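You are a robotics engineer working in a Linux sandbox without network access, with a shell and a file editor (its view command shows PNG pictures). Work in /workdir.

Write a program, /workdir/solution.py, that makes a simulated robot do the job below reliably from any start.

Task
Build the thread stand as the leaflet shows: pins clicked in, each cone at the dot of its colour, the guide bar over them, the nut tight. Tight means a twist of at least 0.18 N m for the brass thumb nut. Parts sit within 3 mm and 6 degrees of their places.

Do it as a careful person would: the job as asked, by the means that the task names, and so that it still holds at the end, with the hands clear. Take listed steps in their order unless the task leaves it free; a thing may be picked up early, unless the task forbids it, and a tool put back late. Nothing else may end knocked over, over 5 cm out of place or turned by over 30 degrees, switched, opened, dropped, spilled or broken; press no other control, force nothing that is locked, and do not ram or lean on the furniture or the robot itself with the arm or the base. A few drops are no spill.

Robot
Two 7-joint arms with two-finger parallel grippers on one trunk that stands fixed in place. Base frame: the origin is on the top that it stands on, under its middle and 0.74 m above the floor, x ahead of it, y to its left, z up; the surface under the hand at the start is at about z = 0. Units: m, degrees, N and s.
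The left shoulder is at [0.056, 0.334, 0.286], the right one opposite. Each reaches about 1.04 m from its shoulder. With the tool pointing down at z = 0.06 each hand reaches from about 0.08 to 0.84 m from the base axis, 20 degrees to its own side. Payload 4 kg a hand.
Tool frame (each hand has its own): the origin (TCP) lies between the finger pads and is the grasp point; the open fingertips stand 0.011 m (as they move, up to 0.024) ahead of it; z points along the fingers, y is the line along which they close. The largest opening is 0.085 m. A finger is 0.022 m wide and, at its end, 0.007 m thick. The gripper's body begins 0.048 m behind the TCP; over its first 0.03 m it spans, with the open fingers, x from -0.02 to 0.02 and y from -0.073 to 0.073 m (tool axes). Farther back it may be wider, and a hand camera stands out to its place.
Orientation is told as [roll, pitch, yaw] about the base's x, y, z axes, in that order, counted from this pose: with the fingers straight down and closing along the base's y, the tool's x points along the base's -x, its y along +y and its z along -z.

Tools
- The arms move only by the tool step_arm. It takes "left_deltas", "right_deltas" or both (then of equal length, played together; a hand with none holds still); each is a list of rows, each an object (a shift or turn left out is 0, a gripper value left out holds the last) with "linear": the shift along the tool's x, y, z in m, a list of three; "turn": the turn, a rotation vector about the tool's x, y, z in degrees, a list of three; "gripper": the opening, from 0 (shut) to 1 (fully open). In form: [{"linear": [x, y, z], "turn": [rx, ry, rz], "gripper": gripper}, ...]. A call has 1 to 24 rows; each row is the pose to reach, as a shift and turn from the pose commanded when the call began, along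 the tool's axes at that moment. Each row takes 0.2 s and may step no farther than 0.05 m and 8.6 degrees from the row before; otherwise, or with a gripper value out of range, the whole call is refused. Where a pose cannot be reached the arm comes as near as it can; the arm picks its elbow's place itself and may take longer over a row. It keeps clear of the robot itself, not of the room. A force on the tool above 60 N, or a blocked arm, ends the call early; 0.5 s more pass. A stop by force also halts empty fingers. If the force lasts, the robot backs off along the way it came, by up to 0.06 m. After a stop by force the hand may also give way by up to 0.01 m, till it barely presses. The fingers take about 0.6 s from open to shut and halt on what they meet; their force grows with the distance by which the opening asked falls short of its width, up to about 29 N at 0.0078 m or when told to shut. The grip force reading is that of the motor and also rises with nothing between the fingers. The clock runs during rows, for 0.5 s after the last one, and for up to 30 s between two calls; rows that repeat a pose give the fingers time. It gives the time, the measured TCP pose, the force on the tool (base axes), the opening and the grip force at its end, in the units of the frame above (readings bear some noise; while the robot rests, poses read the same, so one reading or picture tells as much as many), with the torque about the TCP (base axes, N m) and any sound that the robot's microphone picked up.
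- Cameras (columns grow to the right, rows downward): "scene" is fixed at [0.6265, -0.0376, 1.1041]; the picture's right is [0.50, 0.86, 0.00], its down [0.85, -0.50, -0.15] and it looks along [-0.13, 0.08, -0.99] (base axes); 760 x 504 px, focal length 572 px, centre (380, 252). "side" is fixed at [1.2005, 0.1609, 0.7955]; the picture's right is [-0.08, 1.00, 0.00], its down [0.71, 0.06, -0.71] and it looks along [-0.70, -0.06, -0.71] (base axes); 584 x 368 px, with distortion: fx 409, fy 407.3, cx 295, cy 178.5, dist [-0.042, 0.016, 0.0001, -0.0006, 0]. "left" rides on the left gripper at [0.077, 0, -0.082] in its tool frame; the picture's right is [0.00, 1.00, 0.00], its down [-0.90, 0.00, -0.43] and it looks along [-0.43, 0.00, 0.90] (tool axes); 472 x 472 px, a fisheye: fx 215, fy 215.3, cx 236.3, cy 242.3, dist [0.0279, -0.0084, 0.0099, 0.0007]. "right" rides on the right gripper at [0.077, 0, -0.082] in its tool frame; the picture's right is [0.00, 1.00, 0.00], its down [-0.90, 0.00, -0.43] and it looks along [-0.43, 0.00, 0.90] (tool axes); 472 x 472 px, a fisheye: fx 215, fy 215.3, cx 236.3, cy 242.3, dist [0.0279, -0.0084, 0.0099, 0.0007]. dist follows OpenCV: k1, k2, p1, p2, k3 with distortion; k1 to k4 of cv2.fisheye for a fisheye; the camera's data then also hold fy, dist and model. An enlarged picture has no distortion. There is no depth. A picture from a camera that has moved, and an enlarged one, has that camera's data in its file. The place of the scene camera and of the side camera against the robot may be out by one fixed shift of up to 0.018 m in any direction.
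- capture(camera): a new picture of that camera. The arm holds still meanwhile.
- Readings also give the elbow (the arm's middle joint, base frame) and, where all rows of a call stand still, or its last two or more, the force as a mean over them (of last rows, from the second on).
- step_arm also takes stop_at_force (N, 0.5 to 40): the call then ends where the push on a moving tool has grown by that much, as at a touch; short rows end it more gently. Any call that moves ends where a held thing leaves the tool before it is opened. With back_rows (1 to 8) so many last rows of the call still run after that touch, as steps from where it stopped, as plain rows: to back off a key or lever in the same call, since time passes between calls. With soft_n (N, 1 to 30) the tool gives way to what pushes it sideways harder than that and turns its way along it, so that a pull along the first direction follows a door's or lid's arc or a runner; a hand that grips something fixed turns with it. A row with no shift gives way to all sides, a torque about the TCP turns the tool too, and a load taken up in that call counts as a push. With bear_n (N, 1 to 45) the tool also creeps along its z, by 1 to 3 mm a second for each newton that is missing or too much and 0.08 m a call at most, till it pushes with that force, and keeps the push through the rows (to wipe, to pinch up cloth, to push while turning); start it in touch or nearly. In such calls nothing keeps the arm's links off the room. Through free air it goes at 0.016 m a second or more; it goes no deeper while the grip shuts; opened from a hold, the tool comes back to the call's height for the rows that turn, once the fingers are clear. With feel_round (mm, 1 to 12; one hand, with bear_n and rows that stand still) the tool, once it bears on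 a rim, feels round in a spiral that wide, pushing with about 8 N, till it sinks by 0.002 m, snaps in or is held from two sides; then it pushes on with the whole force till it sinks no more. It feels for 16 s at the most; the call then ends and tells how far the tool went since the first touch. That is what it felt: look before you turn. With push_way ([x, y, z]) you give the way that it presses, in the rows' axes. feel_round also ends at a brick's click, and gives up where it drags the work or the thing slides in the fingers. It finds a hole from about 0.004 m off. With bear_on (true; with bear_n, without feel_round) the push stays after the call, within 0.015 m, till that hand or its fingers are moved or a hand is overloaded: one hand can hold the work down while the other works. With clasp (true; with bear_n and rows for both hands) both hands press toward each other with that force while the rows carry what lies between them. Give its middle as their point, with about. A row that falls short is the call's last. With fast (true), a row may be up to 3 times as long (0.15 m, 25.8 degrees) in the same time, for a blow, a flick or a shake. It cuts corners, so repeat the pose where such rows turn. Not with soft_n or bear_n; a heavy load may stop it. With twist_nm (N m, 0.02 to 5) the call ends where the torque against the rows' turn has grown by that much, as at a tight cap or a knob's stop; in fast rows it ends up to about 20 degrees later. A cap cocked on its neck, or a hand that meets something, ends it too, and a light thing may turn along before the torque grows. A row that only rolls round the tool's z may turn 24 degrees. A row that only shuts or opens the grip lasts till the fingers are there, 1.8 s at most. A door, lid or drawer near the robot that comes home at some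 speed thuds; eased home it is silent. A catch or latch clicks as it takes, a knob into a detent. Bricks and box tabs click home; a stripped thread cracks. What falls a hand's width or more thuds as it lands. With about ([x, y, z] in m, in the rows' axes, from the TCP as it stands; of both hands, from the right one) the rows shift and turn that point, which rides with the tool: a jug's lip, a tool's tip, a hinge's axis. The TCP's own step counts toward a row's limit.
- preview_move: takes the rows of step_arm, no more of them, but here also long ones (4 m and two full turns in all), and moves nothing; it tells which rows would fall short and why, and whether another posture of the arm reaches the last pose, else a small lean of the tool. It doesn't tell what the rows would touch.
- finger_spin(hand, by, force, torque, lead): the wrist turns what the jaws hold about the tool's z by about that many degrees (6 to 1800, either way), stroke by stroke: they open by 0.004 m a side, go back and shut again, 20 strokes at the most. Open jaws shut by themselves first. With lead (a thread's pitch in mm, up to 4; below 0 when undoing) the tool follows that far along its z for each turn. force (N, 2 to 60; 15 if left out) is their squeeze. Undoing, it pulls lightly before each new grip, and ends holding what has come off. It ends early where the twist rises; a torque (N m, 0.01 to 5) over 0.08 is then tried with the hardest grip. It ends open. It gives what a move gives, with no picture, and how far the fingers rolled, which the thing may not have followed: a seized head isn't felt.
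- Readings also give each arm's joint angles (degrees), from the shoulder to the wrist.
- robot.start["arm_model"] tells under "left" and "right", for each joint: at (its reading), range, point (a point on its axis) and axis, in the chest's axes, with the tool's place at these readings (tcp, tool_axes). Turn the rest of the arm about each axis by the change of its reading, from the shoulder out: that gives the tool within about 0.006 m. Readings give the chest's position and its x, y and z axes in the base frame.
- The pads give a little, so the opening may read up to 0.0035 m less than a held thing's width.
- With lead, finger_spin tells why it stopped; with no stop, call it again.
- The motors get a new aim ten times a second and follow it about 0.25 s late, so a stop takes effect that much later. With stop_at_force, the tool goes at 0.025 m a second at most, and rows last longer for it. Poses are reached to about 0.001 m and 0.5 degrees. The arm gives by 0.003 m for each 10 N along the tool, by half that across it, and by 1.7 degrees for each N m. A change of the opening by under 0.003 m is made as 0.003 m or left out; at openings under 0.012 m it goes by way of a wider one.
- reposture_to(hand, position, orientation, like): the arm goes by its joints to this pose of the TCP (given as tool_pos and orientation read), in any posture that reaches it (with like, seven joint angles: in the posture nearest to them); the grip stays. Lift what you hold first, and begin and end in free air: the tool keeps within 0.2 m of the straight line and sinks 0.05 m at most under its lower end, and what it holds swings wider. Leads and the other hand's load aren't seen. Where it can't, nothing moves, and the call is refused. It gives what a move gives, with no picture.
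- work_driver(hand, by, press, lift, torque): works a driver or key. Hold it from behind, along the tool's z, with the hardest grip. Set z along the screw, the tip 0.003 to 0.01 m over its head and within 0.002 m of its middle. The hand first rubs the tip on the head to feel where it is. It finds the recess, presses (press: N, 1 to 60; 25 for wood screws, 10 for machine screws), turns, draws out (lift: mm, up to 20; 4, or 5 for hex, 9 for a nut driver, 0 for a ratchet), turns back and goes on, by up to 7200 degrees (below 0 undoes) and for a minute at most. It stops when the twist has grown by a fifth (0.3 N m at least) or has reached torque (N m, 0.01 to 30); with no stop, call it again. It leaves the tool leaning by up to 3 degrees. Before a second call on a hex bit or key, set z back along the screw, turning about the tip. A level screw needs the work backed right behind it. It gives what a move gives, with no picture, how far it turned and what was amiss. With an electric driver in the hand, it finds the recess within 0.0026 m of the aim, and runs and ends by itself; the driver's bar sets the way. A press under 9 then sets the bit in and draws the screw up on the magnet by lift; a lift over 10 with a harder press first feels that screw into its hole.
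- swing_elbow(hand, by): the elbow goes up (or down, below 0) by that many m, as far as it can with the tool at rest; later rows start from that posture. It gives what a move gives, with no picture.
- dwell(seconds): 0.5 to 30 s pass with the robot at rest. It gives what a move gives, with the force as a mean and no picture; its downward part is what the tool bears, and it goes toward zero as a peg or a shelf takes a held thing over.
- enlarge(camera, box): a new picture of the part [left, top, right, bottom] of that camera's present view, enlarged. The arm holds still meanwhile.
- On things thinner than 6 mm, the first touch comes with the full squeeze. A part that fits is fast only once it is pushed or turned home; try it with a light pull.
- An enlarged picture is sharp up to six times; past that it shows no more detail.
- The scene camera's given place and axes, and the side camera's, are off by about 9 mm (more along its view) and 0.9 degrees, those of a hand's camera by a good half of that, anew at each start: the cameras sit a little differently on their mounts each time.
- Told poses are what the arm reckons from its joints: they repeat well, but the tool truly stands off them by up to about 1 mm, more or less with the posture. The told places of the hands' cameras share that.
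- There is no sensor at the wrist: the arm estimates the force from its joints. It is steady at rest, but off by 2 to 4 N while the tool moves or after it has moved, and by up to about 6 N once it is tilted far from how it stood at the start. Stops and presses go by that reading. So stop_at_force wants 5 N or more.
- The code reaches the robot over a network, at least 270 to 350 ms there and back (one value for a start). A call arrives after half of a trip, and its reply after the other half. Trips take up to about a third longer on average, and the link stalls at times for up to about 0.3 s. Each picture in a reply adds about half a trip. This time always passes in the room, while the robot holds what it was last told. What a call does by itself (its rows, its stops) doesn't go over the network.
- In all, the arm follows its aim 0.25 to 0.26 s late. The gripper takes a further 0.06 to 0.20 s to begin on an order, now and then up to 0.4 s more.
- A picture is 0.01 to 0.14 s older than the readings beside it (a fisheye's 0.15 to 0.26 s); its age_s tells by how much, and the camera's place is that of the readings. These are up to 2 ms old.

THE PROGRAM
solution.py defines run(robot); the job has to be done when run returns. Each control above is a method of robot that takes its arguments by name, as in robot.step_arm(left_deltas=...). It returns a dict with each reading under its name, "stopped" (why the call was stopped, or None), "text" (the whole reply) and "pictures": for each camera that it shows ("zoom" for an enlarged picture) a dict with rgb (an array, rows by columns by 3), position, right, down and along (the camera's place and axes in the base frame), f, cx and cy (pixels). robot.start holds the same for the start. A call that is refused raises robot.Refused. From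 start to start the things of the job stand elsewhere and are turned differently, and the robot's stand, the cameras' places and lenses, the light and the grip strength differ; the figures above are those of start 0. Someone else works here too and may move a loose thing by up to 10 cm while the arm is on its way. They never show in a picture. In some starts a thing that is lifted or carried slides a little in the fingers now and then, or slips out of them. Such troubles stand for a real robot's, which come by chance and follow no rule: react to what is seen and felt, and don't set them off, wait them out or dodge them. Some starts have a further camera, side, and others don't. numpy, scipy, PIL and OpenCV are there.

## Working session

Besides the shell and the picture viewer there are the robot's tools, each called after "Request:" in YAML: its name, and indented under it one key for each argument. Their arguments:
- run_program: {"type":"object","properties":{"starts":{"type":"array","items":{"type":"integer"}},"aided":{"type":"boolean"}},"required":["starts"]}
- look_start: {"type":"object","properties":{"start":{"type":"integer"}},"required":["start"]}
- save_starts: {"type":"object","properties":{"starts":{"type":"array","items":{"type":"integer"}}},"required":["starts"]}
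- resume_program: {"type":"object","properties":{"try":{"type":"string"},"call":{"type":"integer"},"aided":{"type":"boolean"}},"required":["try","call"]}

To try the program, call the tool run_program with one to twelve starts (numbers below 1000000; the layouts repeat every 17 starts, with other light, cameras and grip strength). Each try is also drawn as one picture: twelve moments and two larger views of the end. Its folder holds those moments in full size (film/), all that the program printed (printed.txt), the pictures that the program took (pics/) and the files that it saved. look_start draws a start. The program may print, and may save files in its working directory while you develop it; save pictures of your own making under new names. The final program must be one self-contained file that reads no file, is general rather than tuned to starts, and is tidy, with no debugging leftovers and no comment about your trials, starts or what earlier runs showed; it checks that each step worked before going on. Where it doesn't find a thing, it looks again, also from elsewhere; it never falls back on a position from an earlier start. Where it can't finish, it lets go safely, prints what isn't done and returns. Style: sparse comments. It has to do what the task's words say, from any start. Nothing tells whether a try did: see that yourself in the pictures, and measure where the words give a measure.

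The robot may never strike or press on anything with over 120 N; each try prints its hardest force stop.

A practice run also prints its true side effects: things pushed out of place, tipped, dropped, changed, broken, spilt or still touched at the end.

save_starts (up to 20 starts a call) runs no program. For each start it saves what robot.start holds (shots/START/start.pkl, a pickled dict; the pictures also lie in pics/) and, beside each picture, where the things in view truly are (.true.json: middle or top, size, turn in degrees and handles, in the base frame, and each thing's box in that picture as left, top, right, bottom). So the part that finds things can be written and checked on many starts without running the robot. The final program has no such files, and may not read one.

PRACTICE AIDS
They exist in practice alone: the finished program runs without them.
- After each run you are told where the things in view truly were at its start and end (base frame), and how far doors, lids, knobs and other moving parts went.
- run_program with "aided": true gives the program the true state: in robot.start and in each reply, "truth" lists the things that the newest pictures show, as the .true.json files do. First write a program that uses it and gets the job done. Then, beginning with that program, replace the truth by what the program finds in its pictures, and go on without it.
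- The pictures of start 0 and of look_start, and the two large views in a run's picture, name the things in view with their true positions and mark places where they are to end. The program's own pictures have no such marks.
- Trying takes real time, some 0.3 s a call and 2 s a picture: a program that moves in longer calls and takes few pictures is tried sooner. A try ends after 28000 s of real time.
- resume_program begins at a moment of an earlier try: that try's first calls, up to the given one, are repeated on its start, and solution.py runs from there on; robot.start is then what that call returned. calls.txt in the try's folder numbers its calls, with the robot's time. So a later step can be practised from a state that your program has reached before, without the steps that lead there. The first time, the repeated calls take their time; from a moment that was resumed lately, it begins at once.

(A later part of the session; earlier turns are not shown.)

```bash
cd /workdir && cat src/f_job.py
```

```text
class Way:
    """How a part is handled, in mm: where the TCP holds it, its width there, how deep it enters, and where
    along it the pads take it when it lies on its side. Holds come in groups that differ by a spin only."""

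    def __init__(self, part, grip, width, entry, sides=(), spins=(range(0, 360, 20),)):
        self.part, self.grip, self.width, self.entry = part, np.array(grip) * MM, width * MM, entry * MM
        self.opening = self.width + 22 * MM
        self.standing = [(1.2 * abs(lean), [self.top_hold(spin, lean) for spin in group])
                         for lean in (0, -12, 12, -25, 25, -35, 35) for group in spins]
        self.lying = [(8 * rank + abs(lean - 65), [self.side_hold(z * MM, spin, sign * lean)])
                      for rank, z in enumerate(sides) for lean in range(45, 140, 10)
                      for spin, sign in ((180, 1), (0, -1))]
        self.handy = self.side_hold(sides[0] * MM, 180, 55) if sides else None

    def corners(self, hold):
        return hold([[x, 0, fingertip(self.width)] for x in (-11 * MM, 11 * MM)])

    def top_hold(self, spin, lean):
        """The pads stay above the part's foot."""
        hold = tool_pose(self.grip, spin, lean)
        return hold * Pose([0, 0, min(0, self.corners(hold)[:, 2].min() - 1.7 * MM) / math.cos(math.radians(lean))])

    def side_hold(self, z, spin, lean):
        """The pads reach a little beyond the part's axis."""
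        hold = tool_pose([0, 0, 0], spin, lean)
        hold = hold.moved([0.35 * self.width, 0, z] - max(self.corners(hold), key=lambda corner: corner[0]))
        return hold.raised(max(0, 1.7 * MM - self.corners(hold)[:, 2].min()))

    def holds(self, lying):
        """Groups of holds, each with its cost, in which only the pads touch the part."""
        balls = hand_balls(self.width + 10 * MM)
        room = balls[:, 3] + 4 * MM * (balls[:, 2] < -0.04)
        return [(cost, group) for cost, group in (self.lying if lying else self.standing)
                if (self.part.distance(group[0](balls[:, :3])) > room).all()]


WAYS = {way.part: way for way in (
    Way(PIN, (0, 0, 68), 10, 14, (65, 48)),
    Way(HOLDER, (0, 0, 38), 36, 76, (36, 24)),
    Way(CONE, (0, 0, 80), 46, 70.5, (74, 55, 36)),
    Way(MAST, (0, 0, 208), 14, 28, (125, 165, 85), (range(0, 360, 90),)),
    Way(BAR, (0, -8, 22), 24, 20, (), ((90,), (270,))),
    Way(NUT, (0, 0, 26), 27.6, 10, (12,)))}
PLAY = {PIN: 3, MAST: 1.4}  # degrees by which it can lean in its seat
HOVER = 0.08
STEM = np.array([(0, 12, 10), (0, -72, 10)]) * MM
PECKS = np.array([(0, 0), (0, 0), (0, 0), (1, 0), (-1, 0), (0, 1), (0, -1), (1.8, 0), (-1.8, 0)]) * MM
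TIGHT = 0.18


class Step:
    """A part and its seat on a host; the offset is in the host's frame."""

    def __init__(self, base, thing, host, offset, colour=None):
        self.thing, self.host, self.offset, self.base, self.colour = thing, host, np.array(offset), base, colour
        self.way = WAYS[thing.part]
        self.origin = Thing(thing.part, thing.local, thing.parent)
        self.rejected, self.fumbles = [], 0

    @property
    def seat(self):
        return upright(self.host.pose(self.offset), self.base.pose.yaw)

    @property
    def mouth(self):
        return upright(self.host.pose(self.offset + UP * self.way.entry), self.base.pose.yaw)

    @property
    def nests(self):
        """Where the part may have dropped into place: its seat, or the hole that it came from."""
        seat = Thing(self.thing.part, self.base.pose.inv() * self.seat, self.base)
        return [seat, self.origin] if self.origin.parent else [seat]

    @property
    def seated(self):
        return self.thing.parent is self.base

    def squared(self, pose):
        """The yaw nearest to a pose's in which the part fits its seat."""
        period = self.thing.part.period
        return pose.yaw - wrap(pose.yaw - self.seat.yaw, period) if period else pose.yaw

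    def __str__(self):
        return f"{self.colour} cone" if self.colour else self.thing.part.name


class Job:
    def __init__(self, robot):
        self.cell = Cell(robot)
        self.arm = self.cell.arms[0]
        self.steps, self.done = [], []

    @property
    def clicked(self):
        return "snap" in self.cell.heard

    def favour(self, arm):
        return 25 * arm.calibrated + 10 * (arm is self.arm)

    def seatings(self, arm, step, hold):
        """The tool's poses with the part in its seat, and their merits."""
        poses = [step.seat * upright([0, 0, 0], spin) * hold for spin in range(0, 360, step.thing.part.period or 20)]
        merits = arm.merits(poses, step.way.opening, step.way.entry + 0.045, [step.thing])
        return poses, merits - 999 * (step.thing.part is NUT and hold.tilt < 172)

    def landings(self, arm, step, hold, tilt=0):
        """The tool's poses with the part on a free spot of the table, and their merits.
        A part is laid down only so that it can be taken again and stood up."""
        places, room = self.cell.free_places(step.thing, tilt)
        merits = np.where(room > 0.015, 400 * np.minimum(room, 0.06), -999)
        for grasp in [hold] + [step.way.handy] * bool(tilt):
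            merits += arm.merits([place * grasp for place in places], step.way.opening, HOVER, [step.thing])
        return [place * hold for place in places], merits

    def takings(self, step):
        """The ways to take a part, each with its merit; a lying pin may be taken by either end."""
        thing = step.thing
        poses = [thing.pose] + [thing.pose.spun(180, thing.middle)] * (thing.part is PIN and thing.pose.lying)
        for arm, pose, (cost, holds) in itertools.product(self.cell.arms, poses, step.way.holds(thing.pose.lying)):
            merits = arm.merits([pose * hold for hold in holds], step.way.opening, HOVER, [thing])
            if merits.max() > 0:
                yield merits.max() - cost + self.favour(arm), arm, pose, holds[merits.argmax()]

    def plan(self, step):
        """The arm and its pose on the part that suit both the taking and the setting, if there are any."""
        thing = step.thing
        for radius in (0, 0.04, 0.09):
            self.cell.clearing = thing.middle[:2], radius
            options = list(self.takings(step))
            for setting in (self.seatings, *(partial(self.landings, tilt=tilt) for tilt in thing.part.tilts)):
                merits = [take + setting(arm, step, hold)[1].max() for take, arm, _, hold in options]
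                if max(merits, default=0) > 0:
                    _, arm, pose, hold = options[np.argmax(merits)]
                    thing.put(pose, thing.parent)
                    return arm, hold
        return None, None

    def shoves(self, thing, way):
        """Strokes of the shut fingers that push a part this way to where it has more room, each with its merit."""
        points, lengths = thing.points, np.arange(0, 0.125, 0.01)
        room = self.cell.room(thing, points + way * lengths[:, None, None]).min(1)
        unhindered = np.minimum.accumulate(room) > min(room[0], 0) - 2 * MM
        gains = unhindered * (np.minimum(room, 0.025) - room[0] - 0.03 * lengths)
        if gains.max() <= 0:
            return
        tail = thing.middle + way * ((points - thing.middle) @ way).min()
        tail[2] = points[:, 2].min() + 3.5 * MM + fingertip(0)
        sides = [*itertools.product((0, 180), range(-9, 10, 3)), *itertools.product((90, 270), range(-12, 13, 3))]
        for arm, (spin, aside), lead in itertools.product(self.cell.arms, sides, (0.02, 0.04)):
            start = tool_pose(tail - way * lead + np.cross(UP, way) * aside * MM, heading(way) + spin)
            stroke = [start.moved(way * along) for along in np.linspace(0, lengths[gains.argmax()] + lead - 0.01, 7)]
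            merit = min(*arm.merits([start], 0, HOVER), *arm.merits(stroke, 0, HOVER, [thing]))
            if merit > 0:
                yield merit + self.favour(arm) + 1000 * gains.max() - abs(aside) / 10, arm, start, stroke[-1]

    def shove(self, thing):
        """Pushes a part that lies hemmed in along its length."""
        axis = unit(thing.pose.R[:, 2] * [1, 1, 0])
        options = [*self.shoves(thing, axis), *self.shoves(thing, -axis)] if thing.pose.lying else []
        if not options:
            raise Trouble(f"the {thing} is out of reach")
        _, arm, start, end = max(options, key=lambda option: option[0])
        self.ready(arm)
        arm.travel(start.raised(HOVER), 0)
        if arm.creep(start, 4 * MM, 7):
            arm.creep(end, 3 * MM)
            arm.slide(arm.commanded.toward(start, 0.1))
        thing.put(thing.pose.moved((arm.pose.p - start.p) * [1, 1, 0]), lost=True)
        self.withdraw()

    def ready(self, arm):
        self.cell.make_way(arm)
        self.arm = arm
        arm.unwind()
        if not arm.calibrated:
            self.cell.calibrate(arm)

    def choose_cone(self, step):
        loose = [cone for cone in self.cell.all(CONE) if cone.parent is None and cone not in step.rejected]
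        if not loose:
            step.rejected = []
            raise Trouble(f"no {step} is to be seen")
        step.thing = max(loose, key=lambda cone: (cone.colour == step.colour, cone is step.thing))

    def sight(self, thing):
        """Finds the thing from above it; False if it had to be sought elsewhere."""
        arm, cell, block = self.arm, self.cell, thing.parent
        found = cell.refind(arm, block or thing, 0.78 if block else 0)
        if block:
            poses = leanings(thing.part, upright(thing.pose.p, block.pose.yaw))
            view = arm.look(thing.points, 0.08 * thing.part.top + 0.005)
            fit = view.best_of(thing.part, poses, [2 * MM, 2 * MM, 0.5 * MM, 1, 1, 1], cell.others(thing), 3)
            if fit.good(0.6, 0.2):
                thing.put(fit.pose, block)
                return True
            if found:
                thing.put(thing.pose, lost=True)
                raise Trouble(f"the {thing} is not in the block")
        if not found:
            arm.shunned.append(arm.pose)
            cell.seek(block or thing)
        return found

    def hover(self, step):
        """Takes the open hand over the part and finds it there; gives the hold."""
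        for _ in range(7):
            if step.colour:
                self.choose_cone(step)
            thing = step.thing
            if thing.lost:
                self.cell.seek(thing)
            arm, hold = self.plan(step)
            if not arm:
                self.shove(thing)
                continue
            self.ready(arm)
            expected = thing.pose
            arm.travel((expected * hold).raised(HOVER), step.way.opening)
            if self.sight(thing):
                if thing.colour != step.colour:
                    step.rejected.append(thing)
                elif apart(thing.part, expected, thing.pose) < 0.015:
                    return hold
        raise Trouble(f"the {step} could not be made out")

    def fetch(self, step):
        hold = self.hover(step)
        arm, thing, way = self.arm, step.thing, step.way
        lying, grasp = thing.pose.lying, thing.pose * hold
        arm.reach(grasp.moved((UP if lying else thing.pose.R[:, 2]) * (HOVER - 0.015)))
        if not arm.creep(grasp, 5 * MM):
            raise Trouble(f"the hand met something on its way down to the {thing}")
        if not lying:
            slack = [MM, MM, 0.4 * MM, 0.5, 0.5, 1]
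            fit = arm.look(thing.points).fit(thing.part, thing.pose, slack, 2 * MM, self.cell.others(thing))
            if not fit.good(0.3, 0.1):
                raise Trouble(f"the {thing} is not between the fingers")
            if fit.good(0.5, 0.1):
                thing.put(fit.pose, thing.parent)
        arm.grip(0)
        if abs(arm.opening + MM - way.width) > max(5 * MM, lying * way.width / 4):
            raise Trouble(f"the fingers did not close on the {thing}")
        thing.put(thing.pose, arm)
        thing.local.p[1] -= thing.local(way.grip * [1, 1, 0.5])[1]
        if lying:
            thing.local = hold.inv()
        arm.held, arm.width = thing, arm.opening
        self.lift()
        if lying:
            self.gauge()

    def lift(self):
        """Draws the held part straight up until it is clear."""
        arm = self.arm
        poses = [arm.commanded.raised(rise) for rise in np.arange(0.03, 0.125, 0.01)]
        clear = [pose for pose in poses if min(t.distance((pose * arm.held.local)(arm.held.part.balls[:, :3])).min()
                                               for t in self.cell.others(arm.held)) > 0.008]
        if not arm.slide((clear or poses)[0], 0.01):
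            raise Trouble(f"the {arm.held} was not lifted")

    def gauge(self):
        """Measures how the part sits in the hand; gives how far it has slid or swung."""
        arm, thing = self.arm, self.arm.held
        points = thing.pose(STEM) if thing.part is BAR else thing.points
        view = arm.look(np.vstack([points, points - thing.pose.R[:, 2] * min(0.03, thing.part.top / 2)]), 0.015)
        slack = [MM, MM, MM, 1.5, 1.5, 1 if thing.part.period else 0]
        fit = view.fit(thing.part, view.tool * thing.local, slack, 2 * MM)
        pads = Pose([0, 0, 0.015], rot((0, 1, 0), math.degrees(math.atan2(-thing.local.R[0, 2], -thing.local.R[2, 2]))))
        before, after = view.tool * pads, pads.inv() * thing.local
        for swing, coarse in ((21, 1), (66, 2)):
            shifts = [np.array([x, 0, z]) * MM for x in range(-6, 7, coarse) for z in range(-12, 43, coarse)]
            turns = [rot((0, 1, 0), angle) for angle in np.arange(-swing, swing + 1, 1.5 * coarse)]
            poses = [before * Pose(shift, turn) * after for turn in turns for shift in shifts]
            slid = view.best_of(thing.part, [before * after] + poses, slack)
            fit = slid if slid.seen > 0.2 and slid.support > fit.support + 0.08 else fit
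            if fit.good(0.65, 0.2):
                break
        if not fit.good(0.5, 0.2):
            raise Trouble(f"the {thing} can't be made out in the hand")
        was, thing.local = thing.local, view.tool.inv() * fit.pose
        return apart(thing.part, was, thing.local)

    def put_down(self, step):
        """Stands the held part on a free spot of the table, or else lays it there."""
        arm, thing = self.arm, self.arm.held
        for _ in range(3):
            for tilt in thing.part.tilts:
                poses, merits = self.landings(arm, step, thing.local.inv(), tilt)
                if merits.max() > 0:
                    break
            else:
                raise Trouble(f"there is no room to put the {thing} down")
            place = poses[merits.argmax()] * thing.local
            arm.travel(poses[merits.argmax()].raised(0.045))
            with suppress(Trouble):
                if self.gauge() < 0.02:
                    break
        goal = place * thing.local.inv()
        arm.reach(goal.raised(0.03))
        self.set_free(goal.raised(-2 * MM))

    def set_free(self, goal):
< truncated lines 305-361 >
...and measures both."""
        for _ in range(5):
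            expected = step.mouth.p
            self.arm.travel(self.vantage(step))
            slid = self.gauge()
            if not self.survey_base():
                self.cell.seek(self.cell.base)
            elif np.linalg.norm(step.mouth.p - expected) < 0.01 and slid < 0.015:
                return self.survey_host(step)
        raise Trouble("the base could not be made out")

    def line_up(self, step):
        """Takes the part to just over its seat; gives the tool's pose with the part at the mouth."""
        arm, thing = self.arm, step.thing
        goal = upright(step.mouth.p, step.squared(thing.pose)) * thing.local.inv()
        if arm.pose.gap(goal)[0] > 0.02:
            arm.reach(goal.raised(max(0.018, arm.pose.p[2] - goal.p[2] - 0.01)))
        if not arm.creep(goal.raised(8 * MM), 5 * MM):
            raise Trouble(f"the {thing} met something over its seat")
        return goal

    def enter(self, step):
        """Lowers the part until it is in its seat, trying round about where it meets the rim."""
        arm, thing = self.arm, step.thing

        def depth():
            return step.mouth.p[2] - thing.pose.p[2]

        goal = self.line_up(step)
        for count, peck in enumerate(PECKS):
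            if count == 2:
                arm.reach(arm.commanded.raised(0.01))
                self.gauge()
                goal = self.line_up(step)
            pose = goal.moved(rot(UP, split(goal)[0]) @ [*peck, 0])
            if arm.creep(pose.raised(3 * MM), 3 * MM, 9):
                arm.creep(pose.raised(-4.5 * MM), 1.3 * MM, 9)
            if depth() > 2.3 * MM:
                break
            arm.slide(arm.commanded.raised(4 * MM))
        else:
            arm.creep(goal.raised(MM), 2 * MM, 9)
            arm.bear(8, 3, feel_round=4)
            if depth() < 2.3 * MM:
                raise Trouble(f"the {thing} did not go in")
        if thing.part is NUT:
            return
        short = 5.5 * MM if thing.part is PIN else 2 * MM
        for attempt in range(3):
            arm.creep(arm.commanded.moved(step.seat.p - step.mouth.p + UP * (depth() - 1.5 * MM)), 4 * MM)
            if depth() < step.way.entry - short and (attempt or thing.part is BAR) and not self.clicked:
                arm.bear(10, 3, feel_round=3)
            if depth() > step.way.entry - short or self.clicked:
                return
        raise Trouble(f"the {thing} jammed")

    def seat_part(self, step):
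        """Takes the part to its seat, starts it there and lets go."""
        for regrasps in (2, 1, 0):
            if not self.arm.held:
                self.fetch(step)
            if not regrasps or self.seatings(self.arm, step, step.thing.local.inv())[1].max() > 0:
                break
            self.put_down(step)
        arm, thing = self.arm, step.thing
        self.cell.heard = ""
        self.bring(step)
        self.enter(step)
        if not self.clicked:
            fit = self.fit_base()
            if fit.seen > 0.2 and fit.support < 0.3:
                raise Trouble("the base has moved")
        for sway in (0, MM):
            if thing.part is PIN and not self.clicked:
                arm.bear(18, sway=sway)
        place = step.seat.p
        if thing.part is PIN:
            arm.slide(arm.commanded.moved((place - thing.pose(step.way.grip)) * [1, 1, 0]))
        if thing.part is NUT:
            arm.act("finger_spin", by=900, lead=1.0, torque=0.25)
            place[2] = thing.pose.p[2]
        thing.put(upright(place, step.squared(thing.pose)), self.cell.base)
        arm.held = None
        arm.grip(step.way.opening)
        self.withdraw()

    def withdraw(self):
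        arm = self.arm
        rises = [rise for rise in (HOVER, 0.06, 0.045) if arm.margin(arm.pose.raised(rise)) > 2]
        arm.reach(arm.pose.raised((rises or [0.03])[0]))

    def click(self, step):
        """Presses a pin on its top with the shut fingers until it clicks."""
        arm, top = self.arm, step.thing.pose([0, 0, PIN.top])
        poses = [tool_pose(top, spin, lean) * Pose([0, 0, -fingertip(0)])
                 for lean in (0, -12, 12, -25, 25) for spin in range(0, 360, 20)]
        costs = [2 * abs(split(pose)[1]) + pose.gap(arm.pose)[1] / 20 for pose in poses]
        pose = poses[np.argmax(arm.merits(poses, 0, 0.03, [step.thing]) - costs)]
        arm.travel(pose.raised(0.025), 0)
        arm.creep(pose.raised(-9 * MM), 2 * MM, 8)
        if abs(arm.pose.p[2] - pose.p[2]) > 7 * MM:
            raise Trouble("the pin is not in its hole")
        for force, sway in ((28, 0), (28, 2 * MM), (38, 2 * MM), (45, 3 * MM)):
            if not self.clicked:
                arm.bear(force, sway=sway)
        arm.reach(pose.raised(0.03))
        arm.grip(step.way.opening)
        arm.reach(pose.raised(0.05))
        self.inspect(step)
        if not self.clicked:
            raise Trouble("the pin does not click in")

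    def over_nut(self, step, height):
        """The tool's pose for the nut at a height over its seat, with room for the wrist to turn."""
        bearing = self.arm.bearing(step.seat.p)
        yaw = bearing + np.clip((split(self.arm.pose)[0] - bearing) % 360, 60, 320)
        return tool_pose(step.seat.p + step.way.grip + UP * height, yaw)

    def twist(self, step):
        """Turns the snug nut a little farther; gives the twist that it held."""
        arm = self.arm
        arm.grip(step.way.opening)
        arm.reach(self.over_nut(step, 0))
        arm.grip(0)
        if abs(arm.opening - step.way.width) > 0.005:
            raise Trouble("the nut is not on the stud")
        arm.play([arm.commanded * upright([0, 0, 0], turn) for turn in (1, 2, 3, 4, 5, 6, 6)])
        loaded = arm.reading("ft_torque")[2]
        arm.grip(step.way.opening)
        return loaded - arm.reading("ft_torque")[2]

    def run_down(self, step):
        """Spins the nut until the twist rises."""
        arm = self.arm
        for _ in range(5):
            if arm.act("finger_spin", by=900, lead=1.0, torque=0.25)["stopped"]:
                return
            height = max(arm.pose.p[2] - step.way.grip[2] - step.seat.p[2], 1.5 * MM)
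            arm.reach(tool_pose(step.seat.raised(height)(step.way.grip), split(arm.pose)[0]))
        raise Trouble("the nut does not run down")

    def tighten(self, step):
        """The twist reads roughly, so it has to be far over the mark once, or over it several times."""
        arm, twists = self.arm, []
        pose = self.over_nut(step, max(step.thing.pose.p[2] - step.seat.p[2], 1.5 * MM))
        arm.travel(pose.raised(0.04), step.way.opening)
        if not arm.creep(pose, 5 * MM):
            raise Trouble("the hand met something on its way down to the nut")
        for _ in range(25):
            if not twists or twists[-1] < 0.4 * TIGHT:
                self.run_down(step)
            twists.append(self.twist(step))
            if twists[-1] >= 1.5 * TIGHT or sum(twist > 1.1 * TIGHT for twist in twists) >= 5:
                break
        else:
            raise Trouble("the nut does not get tight")
        step.thing.put(step.seat, self.cell.base)
        self.withdraw()
        self.inspect(step)
        if step.thing.pose.p[2] - step.seat.p[2] > 3 * MM:
            raise Trouble("the nut is stuck above the bar")

    def nudge(self, way, place, direction, beyond):
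        """Pushes the nut with one pad until it stands so far beyond a place, and eases off."""
        arm = self.arm
        poses = [tool_pose(place + way.grip, heading(direction) + turn) for turn in (90, 270)]
        pose = max(poses, key=lambda pose: min(arm.margin(pose), 25) - pose.gap(arm.pose)[1] / 30)
        arm.travel(pose.raised(0.04), way.opening)
        arm.reach(pose, 0.01)
        room = (arm.opening - way.width) / 2
        arm.slide(pose.moved(direction * (room + beyond)), MM)
        arm.slide(pose.moved(direction * (room - 2 * MM)), 0.3 * MM)
        arm.reach(pose)

    def straighten(self, bar, nut):
        """The bar's weight tips the mast in its socket; rocking it back moves its foot so that it stands upright."""
        for attempt in range(8):
            self.survey_base()
            self.inspect(bar)
            true = self.cell.base.pose * Pose(SOCKET + UP * (SHOULDER - WAYS[MAST].entry))
            aside, back, _ = true.inv()(bar.thing.pose(BAR.middle / 2)) - BAR.middle / 2
            if math.hypot(aside, back) < (1.7 + 0.12 * attempt) * MM:
                return
            extra = 0.3 * attempt * MM
            with suppress(Trouble):
                if abs(aside) > min(1.4 * MM, abs(back)):
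                    place = bar.thing.pose([0, 0, BAR.top])[:2] - true.R[:2, 0] * aside
                    self.nudge(nut.way, np.r_[place, nut.seat.p[2]], -np.sign(aside) * true.R[:, 0], extra)
                else:
                    self.nudge(nut.way, true([0, 0, BAR.top]), true.R[:, 1], 3.7 * MM + extra)
            self.withdraw()
        raise Trouble("the mast still leans")

    def seen_in_seat(self, step):
        thing = step.thing
        view = self.arm.look(thing.points, 0.02)
        if thing.part is BAR:
            poses = scatter(thing.pose, [3 * MM, 3 * MM, 0, 3, 0, 6], [MM, MM, MM, 1.5, 1, 0.75])
            slack = [MM, MM, MM, 2, 2, 1]
        elif thing.part is NUT:
            poses, slack = shiftings(thing.pose, 3, 6), [MM, MM, MM, 1, 1, 0]
        elif thing.part in PLAY:
            poses, slack = leanings(thing.part, step.seat, PLAY[thing.part]), [0.2 * MM, 0.2 * MM, 0, 0.5, 0.5, 0.5]
        else:
            poses, slack = shiftings(thing.pose, 0, 6), [0.3 * MM, 0.3 * MM, 2 * MM, 0.5, 0.5, 0.5]
        fit = view.best_of(thing.part, poses, slack, self.cell.others(thing), 3)
        if not fit.good(0.55, 0.2) or abs(fit.pose.p[2] - step.seat.p[2]) > (12 if thing.part is NUT else 6) * MM:
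            return False
        if thing.part not in (HOLDER, CONE):
            thing.put(fit.pose, self.cell.base)
        return True

    def inspect(self, step):
        """Checks by pictures, from several sides if need be, that the part is in its seat."""
        arm, cell, thing = self.arm, self.cell, step.thing
        for attempt in range(3):
            if attempt and cell.overlook(thing.pose([0, 0, thing.part.top]), 0.24, [arm]) and not self.survey_base():
                cell.seek(cell.base)
            elif self.seen_in_seat(step):
                return
        thing.put(thing.pose, lost=True)
        raise Trouble(f"the {thing} is not in its seat")

    def fit_part(self, step):
        thing = step.thing
        if thing.lost:
            self.cell.seek(thing, step.nests)
        if thing.part is PIN and step.seated and not self.clicked:
            thing.put(thing.pose)
        if not step.seated:
            self.seat_part(step)
        self.inspect(step)
        if thing.part is PIN and not self.clicked:
            self.click(step)
        if thing.part is NUT:
            self.tighten(step)

    def recover(self, step):
        """Gets the hand clear; a part that will not go in is put down to be taken afresh."""
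        arm = self.arm
        arm.shunned.append(arm.pose)
        if not arm.held:
            arm.grip(max(arm.opening, step.way.opening))
        if arm.pose.p[2] < 0.4:
            self.withdraw()
        if arm.held:
            step.fumbles += 1
            if step.fumbles % 2 == 0:
                self.put_down(step)

    def mount(self, step):
        self.cell.mirages, self.cell.heard = [], ""
        for arm in self.cell.arms:
            arm.shunned = []
        if step.colour:
            self.choose_cone(step)
        for attempt in range(8):
            try:
                if attempt:
                    self.recover(step)
                return self.fit_part(step)
            except Trouble as trouble:
                print(f"Trouble with the {step}: {trouble}.")
        raise Trouble(f"the {step} could not be fitted")

    def find_kit(self):
        """The cameras agree only after calibration, which needs the places of the base and the tall mast."""
        cell = self.cell
        for views in (cell.scene_views(), cell.hand_views(), cell.hand_views(SWEEP[::-1])):
            cell.things = []
            cell.survey(views)
            if cell.all(BASE) and cell.all(BLOCK):
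                break
        else:
            raise Trouble("the base or the pin block can't be found")
        for arm in cell.arms * 2:
            with suppress(Trouble):
                self.ready(arm)
                break
        if cell.lacking:
            cell.survey(itertools.chain(cell.hand_views(), cell.scene_views(), cell.hand_views(SWEEP[::-1])))
        missing = [part.name for part in cell.lacking if len(cell.all(part)) < len(HOLES)]
        if missing:
            raise Trouble("not found: " + ", ".join(missing))
        cell.rest = cell.all(BAR)[0].middle

    def prepare(self):
        """Finds the kit, reads the dots and lists the steps in the leaflet's order."""
        cell = self.cell
        cell.lift_hands()
        self.find_kit()
        readings = [dots for dots in cell.dot_votes if len(set(dots) - {"black"}) == len(DOTS)]
        if not readings:
            raise Trouble("the dots on the base can't be read")
        base, pins, mast = cell.base, cell.all(PIN), cell.all(MAST)[0]
        dots = max(readings, key=readings.count)
        step = partial(Step, base)
        self.steps = [
            *(step(pin, base, hole - UP * WAYS[PIN].entry) for pin, hole in zip(pins, HOLES)),
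            *(step(holder, pin, UP * WAYS[PIN].entry) for holder, pin in zip(cell.all(HOLDER), pins)),
            *(step(cone, base, hole + UP * 5.5 * MM, dot) for cone, dot, hole in zip(cell.all(CONE), dots, HOLES)),
            step(mast, base, SOCKET - UP * WAYS[MAST].entry),
            step(cell.all(BAR)[0], mast, UP * SHOULDER),
            step(cell.all(NUT)[0], mast, UP * (SHOULDER + BAR.top))]

    def build(self):
        if not self.steps:
            self.prepare()
        while self.steps:
            self.mount(self.steps[0])
            self.done.append(self.steps.pop(0))
        self.straighten(*self.done[-2:])

    def leave(self):
        """Puts down what is held and takes the hands clear."""
        arm = self.arm
        with suppress(Trouble):
            if arm.held:
                self.put_down(self.steps[0])
        with suppress(Trouble):
            if arm.held:
                self.set_free(arm.pose.raised(-arm.held.points[:, 2].min()))
            arm.grip(max(arm.opening, 0.05))
        for arm in self.cell.arms:
            with suppress(Trouble):
                arm.park()


def run(robot):
    job = Job(robot)
    try:
        job.build()
    except Exception as trouble:
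        print(f"Not finished: {trouble}.")
        print("Not done:", ", ".join(map(str, job.steps)) or ("setting the mast upright" if job.done else "all steps"))
    job.leave()
```

```bash
cd /workdir && for r in runs/03[5-9]_start* runs/04[01]_*; do echo "$r: $(grep ' errors ' $r/log.txt | sed 's/.*errors //' | tr '\n' '|')"; done
```

```text
runs/035_start44: [ 0.44 -2.04 -1.46] -0.01|[-0.92 -2.51 -0.88] -1.025|[ 1.25 -0.38 -0.54] -1.426|
runs/036_start45: [-0.53 -3.24 -1.13] 0.019|[-0.25 -2.69 -0.44] -0.558|[ 0.66 -0.37 -0.42] -1.071|
runs/036_start46: [-0.89 -2.6  -1.05] 0.026|[-0.33  0.68  0.07] -0.792|
runs/036_start47: [-0.17 -3.48 -0.69] 0.232|[-0.93  0.48  0.16] -2.305|
runs/036_start48: [ 0.11 -2.59 -1.54] 0.042|[-0.59 -1.51 -0.44] -1.658|
runs/036_start49: 
runs/036_start50: 
runs/036_start51: [ 0.35 -3.7  -1.09] 0.018|[-0.42 -0.5   0.02] -2.259|
runs/036_start52: [ 0.04 -1.64 -1.24] -0.006|[ 0.32 -0.77 -0.45] -1.51|
runs/036_start53: [-0.3  -2.75 -1.28] -0.035|[-0.25 -2.47 -0.35] -0.764|[ 0.31 -0.21 -0.28] -1.164|
runs/036_start54: [ 0.12 -2.15 -1.15] 0.014|[-1.15 -1.29 -0.14] -0.985|
runs/036_start55: [ 0.71 -3.26 -1.09] 0.006|[-0.03 -0.81 -0.05] -2.355|
runs/036_start56: 
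runs/037_start56: 
runs/038_start57: [ 0.05 -2.47 -1.47] -0.031|[-0.59 -0.49 -0.46] -1.969|
runs/038_start58: [ 1.36 -3.16 -1.09] 0.012|[ 0.09 -2.42 -0.25] 0.039|[ 1.14 -0.26 -0.04] -0.244|
runs/038_start59: [-0.26 -3.16 -1.21] 0.011|[-0.77  0.47 -0.07] -2.459|
runs/038_start60: [ 0.63 -2.98 -1.29] -0.064|[-0.21 -0.51 -0.54] -1.838|
runs/038_start61: [-0.1  -2.69 -1.23] 0.068|[-0.42 -1.01 -0.77] -2.119|
runs/038_start62: [ 0.34 -2.86 -1.02] 0.008|[-0.   -0.41  0.49] -2.099|
runs/038_start63: [-0.65 -2.75 -1.53] 0.066|[-1.12 -0.36 -0.27] -2.209|
runs/038_start64: [ 0.82 -4.28 -1.  ] 0.277|[ 0.2  -0.38  0.17] -0.225|
runs/038_start65: [-0.98 -3.79 -1.18] 0.049|[-0.87 -3.55 -0.28] -1.344|[-0.3  -0.56 -0.14] -0.74|
runs/038_start66: [ 0.31 -2.3  -1.54] -0.017|[-2.02 -1.6  -0.59] -1.185|[ 0.01 -1.56 -0.7 ] -1.53|
runs/038_start67: [-0.04 -2.67 -1.17] -0.021|[-0.32 -1.85 -0.3 ] -0.977|[ 0.97  0.58 -0.38] -1.467|
runs/038_start68: [-0.28 -2.63 -1.12] -0.013|[-0.53 -0.24 -0.33] -2.9|
runs/039_start69: [ 0.36 -2.27 -1.12] 0.024|[-1.63 -3.24 -0.47] -1.065|[-0.49 -2.97 -0.43] -0.932|[-1.58  0.51 -0.16] -0.131|
runs/039_start70: [-0.65 -3.17 -1.06] 0.031|[-0.14 -2.29  0.03] -1.801|[ 0.4  -0.54  0.11] -0.796|
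runs/039_start71: [-1.27 -3.94 -0.86] 0.015|[-1.38 -3.09  0.05] -3.65|[-1.36 -1.47  0.04] -2.125|[-1.48 -1.46 -0.07] -2.098|[-1.33 -1.65  0.06] -2.11|[-1.4  -1.69 -0.12] -2.098|[-1.44 -1.62 -0.05] -2.193|
runs/039_start72: [ 0.27 -2.92 -1.29] -0.004|[-0.51 -1.19 -0.46] -2.167|
runs/039_start73: [ 1.18 -2.99 -1.14] 0.049|[-0.16 -0.63 -0.25] -2.323|
runs/039_start74: [-0.34 -3.03 -0.98] -0.024|[-0.36 -1.09 -0.18] -1.738|
runs/039_start75: [ 0.33 -2.96 -1.36] -0.029|[-1.21 -0.65 -0.61] -2.18|
runs/039_start76: [-0.33 -2.76 -1.19] -0.084|[-0.12 -1.02 -0.06] -1.514|
runs/039_start77: [-0.26 -3.27 -1.35] -0.048|[-0.84 -3.36 -0.59] -0.125|[-0.81 -0.56 -0.49] -0.179|
runs/039_start78: [ 0.02 -3.51 -1.15] -0.012|[-0.53 -1.48 -0.6 ] -2.539|
runs/039_start79: [-0.78 -2.36 -1.17] 0.033|[-0.97  1.    0.24] -2.278|
runs/039_start80: [-0.33 -2.66 -1.16] -0.012|[-0.34  0.55  0.15] -2.123|
runs/040_start72: [ 0.69 -2.91 -1.03] -0.019|[-0.75 -0.69 -0.15] -2.108|
runs/041_start76: [ 0.23 -2.5  -1.2 ] -0.026|[-0.05 -0.04 -0.14] -1.872|
```

```bash
cd /workdir && grep -n "" runs/042_start71/log.txt | sed -n '/errors \[-1.43/,/errors \[-1.78 -2.45/p' | cut -c1-230; ls runs/042_start71; cat runs/042_start71/printed.txt | tail -20
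```

```text
46:318 832s   errors [-1.43 -2.75 -0.06] -3.757
47:  c 319 step_arm l 20  [0.4451, 0.1173, 0.3201] [0.1, -0.2, 162.3] F [-3.1, -1.1, 0.4] Tz 0.04 o 0.05 0 q 16 19 -19 82 6 80 -17 
48:  c 320 step_arm l 4  [0.4452, 0.1172, 0.2798] [0.1, -0.2, 162.2] F [-1.6, -1.6, 0.2] Tz 0.01 o 0.05 0 q 16 21 -19 87 7 73 -17 
49:  c 321 step_arm l 12  [0.4413, 0.1063, 0.2798] [0.1, -0.2, 162.2] F [-1.8, -0.8, 0.6] Tz 0.07 o 0.05 0 q 17 21 -19 87 7 73 -19 
50:  c 322 step_arm l 7  [0.4416, 0.1081, 0.2801] [0.1, -0.1, 162.7] F [-2.2, 0.4, 0.8] Tz 0.09 o 0.05 0 q 17 21 -19 87 7 73 -19 
51:  c 323 step_arm l 1  [0.4444, 0.1173, 0.28] [0.2, -0.2, 162.7] F [-0.6, -3.3, 0.2] Tz 0.16 o 0.05 0 q 16 21 -18 87 6 73 -18 
52:  c 324 step_arm l 4  [0.4441, 0.1172, 0.3604] [0.2, -0.1, 162.7] F [-3.8, -1.7, -1.5] Tz 0.07 o 0.05 0 q 16 18 -18 75 6 87 -17 
53:325 850s     fit_base fit base [ 0.41 -0.13  0.02] [-0.    0.   -0.45] sup 0.72 seen 0.07
54:326 850s     seen_in_seat best_of guide bar [-0.41  0.51 -0.03] [-0.07 -0.27  0.63] sup 0.98 seen 0.62
55:326 850s   errors [-1.64 -3.32 -0.16] -3.128
56:  c 327 step_arm l 5  [0.4446, 0.117, 0.3204] [0.1, -0.2, 162.7] F [-1.2, -3.5, 0.9] Tz 0.13 o 0.05 0 q 16 19 -18 82 6 80 -17 
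57:  c 328 step_arm l 5  [0.4438, 0.1174, 0.2799] [-0.3, 0.1, 162.8] F [0.0, -1.8, 2.3] Tz 0.15 o 0.05 0 q 16 20 -18 88 7 73 -18 
58:  c 329 step_arm l 12  [0.4406, 0.1061, 0.2798] [-0.3, 0.1, 162.7] F [-1.6, -0.7, 0.0] Tz 0.04 o 0.05 0 q 18 21 -18 87 7 73 -20 
59:  c 330 step_arm l 8  [0.4419, 0.1088, 0.28] [-0.3, 0.1, 162.8] F [-1.4, -1.2, 0.1] Tz 0.0 o 0.05 0 q 17 21 -18 87 7 73 -19 
60:  c 331 step_arm l 1  [0.4442, 0.1181, 0.28] [0.1, -0.1, 162.7] F [-1.2, -3.0, 1.8] Tz -0.05 o 0.05 0 q 16 20 -18 88 6 73 -17 
61:  c 332 step_arm l 4  [0.4442, 0.118, 0.3608] [0.1, -0.1, 162.7] F [-2.4, -0.1, -0.7] Tz 0.05 o 0.05 0 q 16 18 -18 75 5 87 -16 
62:333 864s     fit_base fit base [0.46 0.45 0.01] [0.   0.   0.49] sup 0.78 seen 0.07
63:334 864s     seen_in_seat best_of guide bar [-0.87 -0.27 -0.18] [ 0.17 -0.24 -0.01] sup 0.98 seen 0.62
64:334 864s   errors [-1.11 -4.08 -0.38] -3.134
65:  c 335 step_arm l 16  [0.4474, 0.1172, 0.3201] [0.0, 0.0, 72.8] F [-0.2, -1.0, 0.8] Tz 0.1 o 0.05 0 q 4 22 -38 81 14 81 66 
66:  c 336 swing_elb l 0 {'by': 0.3} [0.4474, 0.1171, 0.3203] [0.0, 0.1, 72.8] F [-1.8, 0.0, -1.2] Tz 0.06 o 0.05 0 q 10 21 -27 81 9 80 70 ['left hand out of reach, approached as far as the arm can: row 1']
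67:  c 337 step_arm l 1  [0.4475, 0.1172, 0.3202] [0.0, 0.0, 72.8] F [-1.9, 0.0, -1.3] Tz 0.05 o 0.05 0 q 10 21 -27 81 9 80 70 
68:  c 338 step_arm l 4  [0.4482, 0.1166, 0.2798] [0.0, 0.0, 72.8] F [-1.0, -1.8, -0.2] Tz 0.07 o 0.05 0 q 10 22 -26 87 10 74 69 
69:  c 339 step_arm l 16  [0.4621, 0.113, 0.2803] [0.1, 0.0, 72.8] F [-6.3, 0.9, 2.6] Tz 0.08 o 0.0504 2 q 11 24 -26 84 11 75 69 
70:  c 340 step_arm l 21  [0.457, 0.1147, 0.2801] [0.0, 0.0, 72.8] F [-4.2, 0.4, -0.1] Tz 0.09 o 0.05 0 q 11 23 -26 85 10 74 69 
71:  c 341 step_arm l 1  [0.4482, 0.1172, 0.2797] [-0.1, 0.0, 72.9] F [-1.0, -2.8, -2.6] Tz 0.12 o 0.05 0 q 10 22 -26 87 10 74 69 
72:  c 342 step_arm l 4  [0.4479, 0.1169, 0.3605] [-0.1, 0.1, 72.8] F [-2.4, -1.1, -1.0] Tz 0.04 o 0.05 0 q 11 20 -27 75 9 87 71 
73:343 886s     fit_base fit base [-0.04 -0.01 -0.01] [ 0.    0.   -0.43] sup 0.88 seen 0.14
74:344 886s     seen_in_seat best_of guide bar [2.17 0.08 0.11] [-0.15  0.79  0.98] sup 0.99 seen 0.63
75:344 886s   errors [-1.61 -2.01 -0.08] -2.159
76:  c 345 step_arm l 16  [0.4454, 0.1165, 0.3201] [0.1, 0.0, 162.2] F [-2.9, -1.9, -0.1] Tz 0.09 o 0.05 0 q 22 19 -10 82 3 80 -14 
77:  c 346 step_arm l 4  [0.4459, 0.1174, 0.2792] [0.1, -0.1, 162.2] F [-2.2, -1.9, 0.1] Tz 0.14 o 0.05 0 q 22 20 -10 87 3 73 -14 
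78:  c 347 step_arm l 13  [0.4423, 0.1053, 0.28] [0.1, 0.0, 162.1] F [-2.4, 0.7, -0.9] Tz 0.14 o 0.05 0 q 23 20 -10 87 4 73 -16 
79:  c 348 step_arm l 10  [0.4427, 0.1076, 0.2796] [-0.3, 0.2, 162.1] F [-3.8, -0.5, 0.1] Tz 0.12 o 0.05 0 q 23 20 -10 87 4 73 -16 
80:  c 349 step_arm l 1  [0.4447, 0.1166, 0.2808] [-0.2, 0.2, 162.2] F [-1.6, -1.0, 0.0] Tz 0.12 o 0.05 0 q 22 20 -10 88 4 73 -15 
81:  c 350 step_arm l 5  [0.4446, 0.117, 0.3609] [-0.3, 0.3, 162.1] F [-1.3, 0.7, -1.3] Tz -0.03 o 0.05 0 q 22 18 -10 76 3 87 -14 
82:351 902s     fit_base fit base [0.38 0.51 0.01] [ 0.    0.   -0.12] sup 0.79 seen 0.07
83:352 902s     seen_in_seat best_of guide bar [-0.35  0.3   0.06] [ 0.01 -0.13  0.04] sup 0.98 seen 0.61
84:352 902s   errors [-1.78 -2.45 -0.05] -2.119
calls.txt
film
film.png
log.txt
paths.jsonl
pics
printed.txt
solution.py
state0280.pkl
v284_refind_nut.jpg
v287_fetch_fit_nut.jpg
v291_gauge_bes_nut.jpg
v291_gauge_fit_nut.jpg
v292_fit_base_fit_base.jpg
v293_survey_host_bes_stud.jpg
v298_fit_base_fit_base.jpg
v302_seen_in_seat_bes_nut.jpg
v316_seen_in_seat_bes_nut.jpg
v317_fit_base_fit_base.jpg
v318_seen_in_seat_bes_guid.jpg
v325_fit_base_fit_base.jpg
v326_seen_in_seat_bes_guid.jpg
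v333_fit_base_fit_base.jpg
v334_seen_in_seat_bes_guid.jpg
v343_fit_base_fit_base.jpg
v344_seen_in_seat_bes_guid.jpg
v351_fit_base_fit_base.jpg
v352_seen_in_seat_bes_guid.jpg
v359_fit_base_fit_base.jpg
v360_seen_in_seat_bes_guid.jpg
v367_fit_base_fit_base.jpg
v368_seen_in_seat_bes_guid.jpg
v375_fit_base_fit_base.jpg
v376_seen_in_seat_bes_guid.jpg
Not finished: the mast still leans.
Not done: setting the mast upright
```

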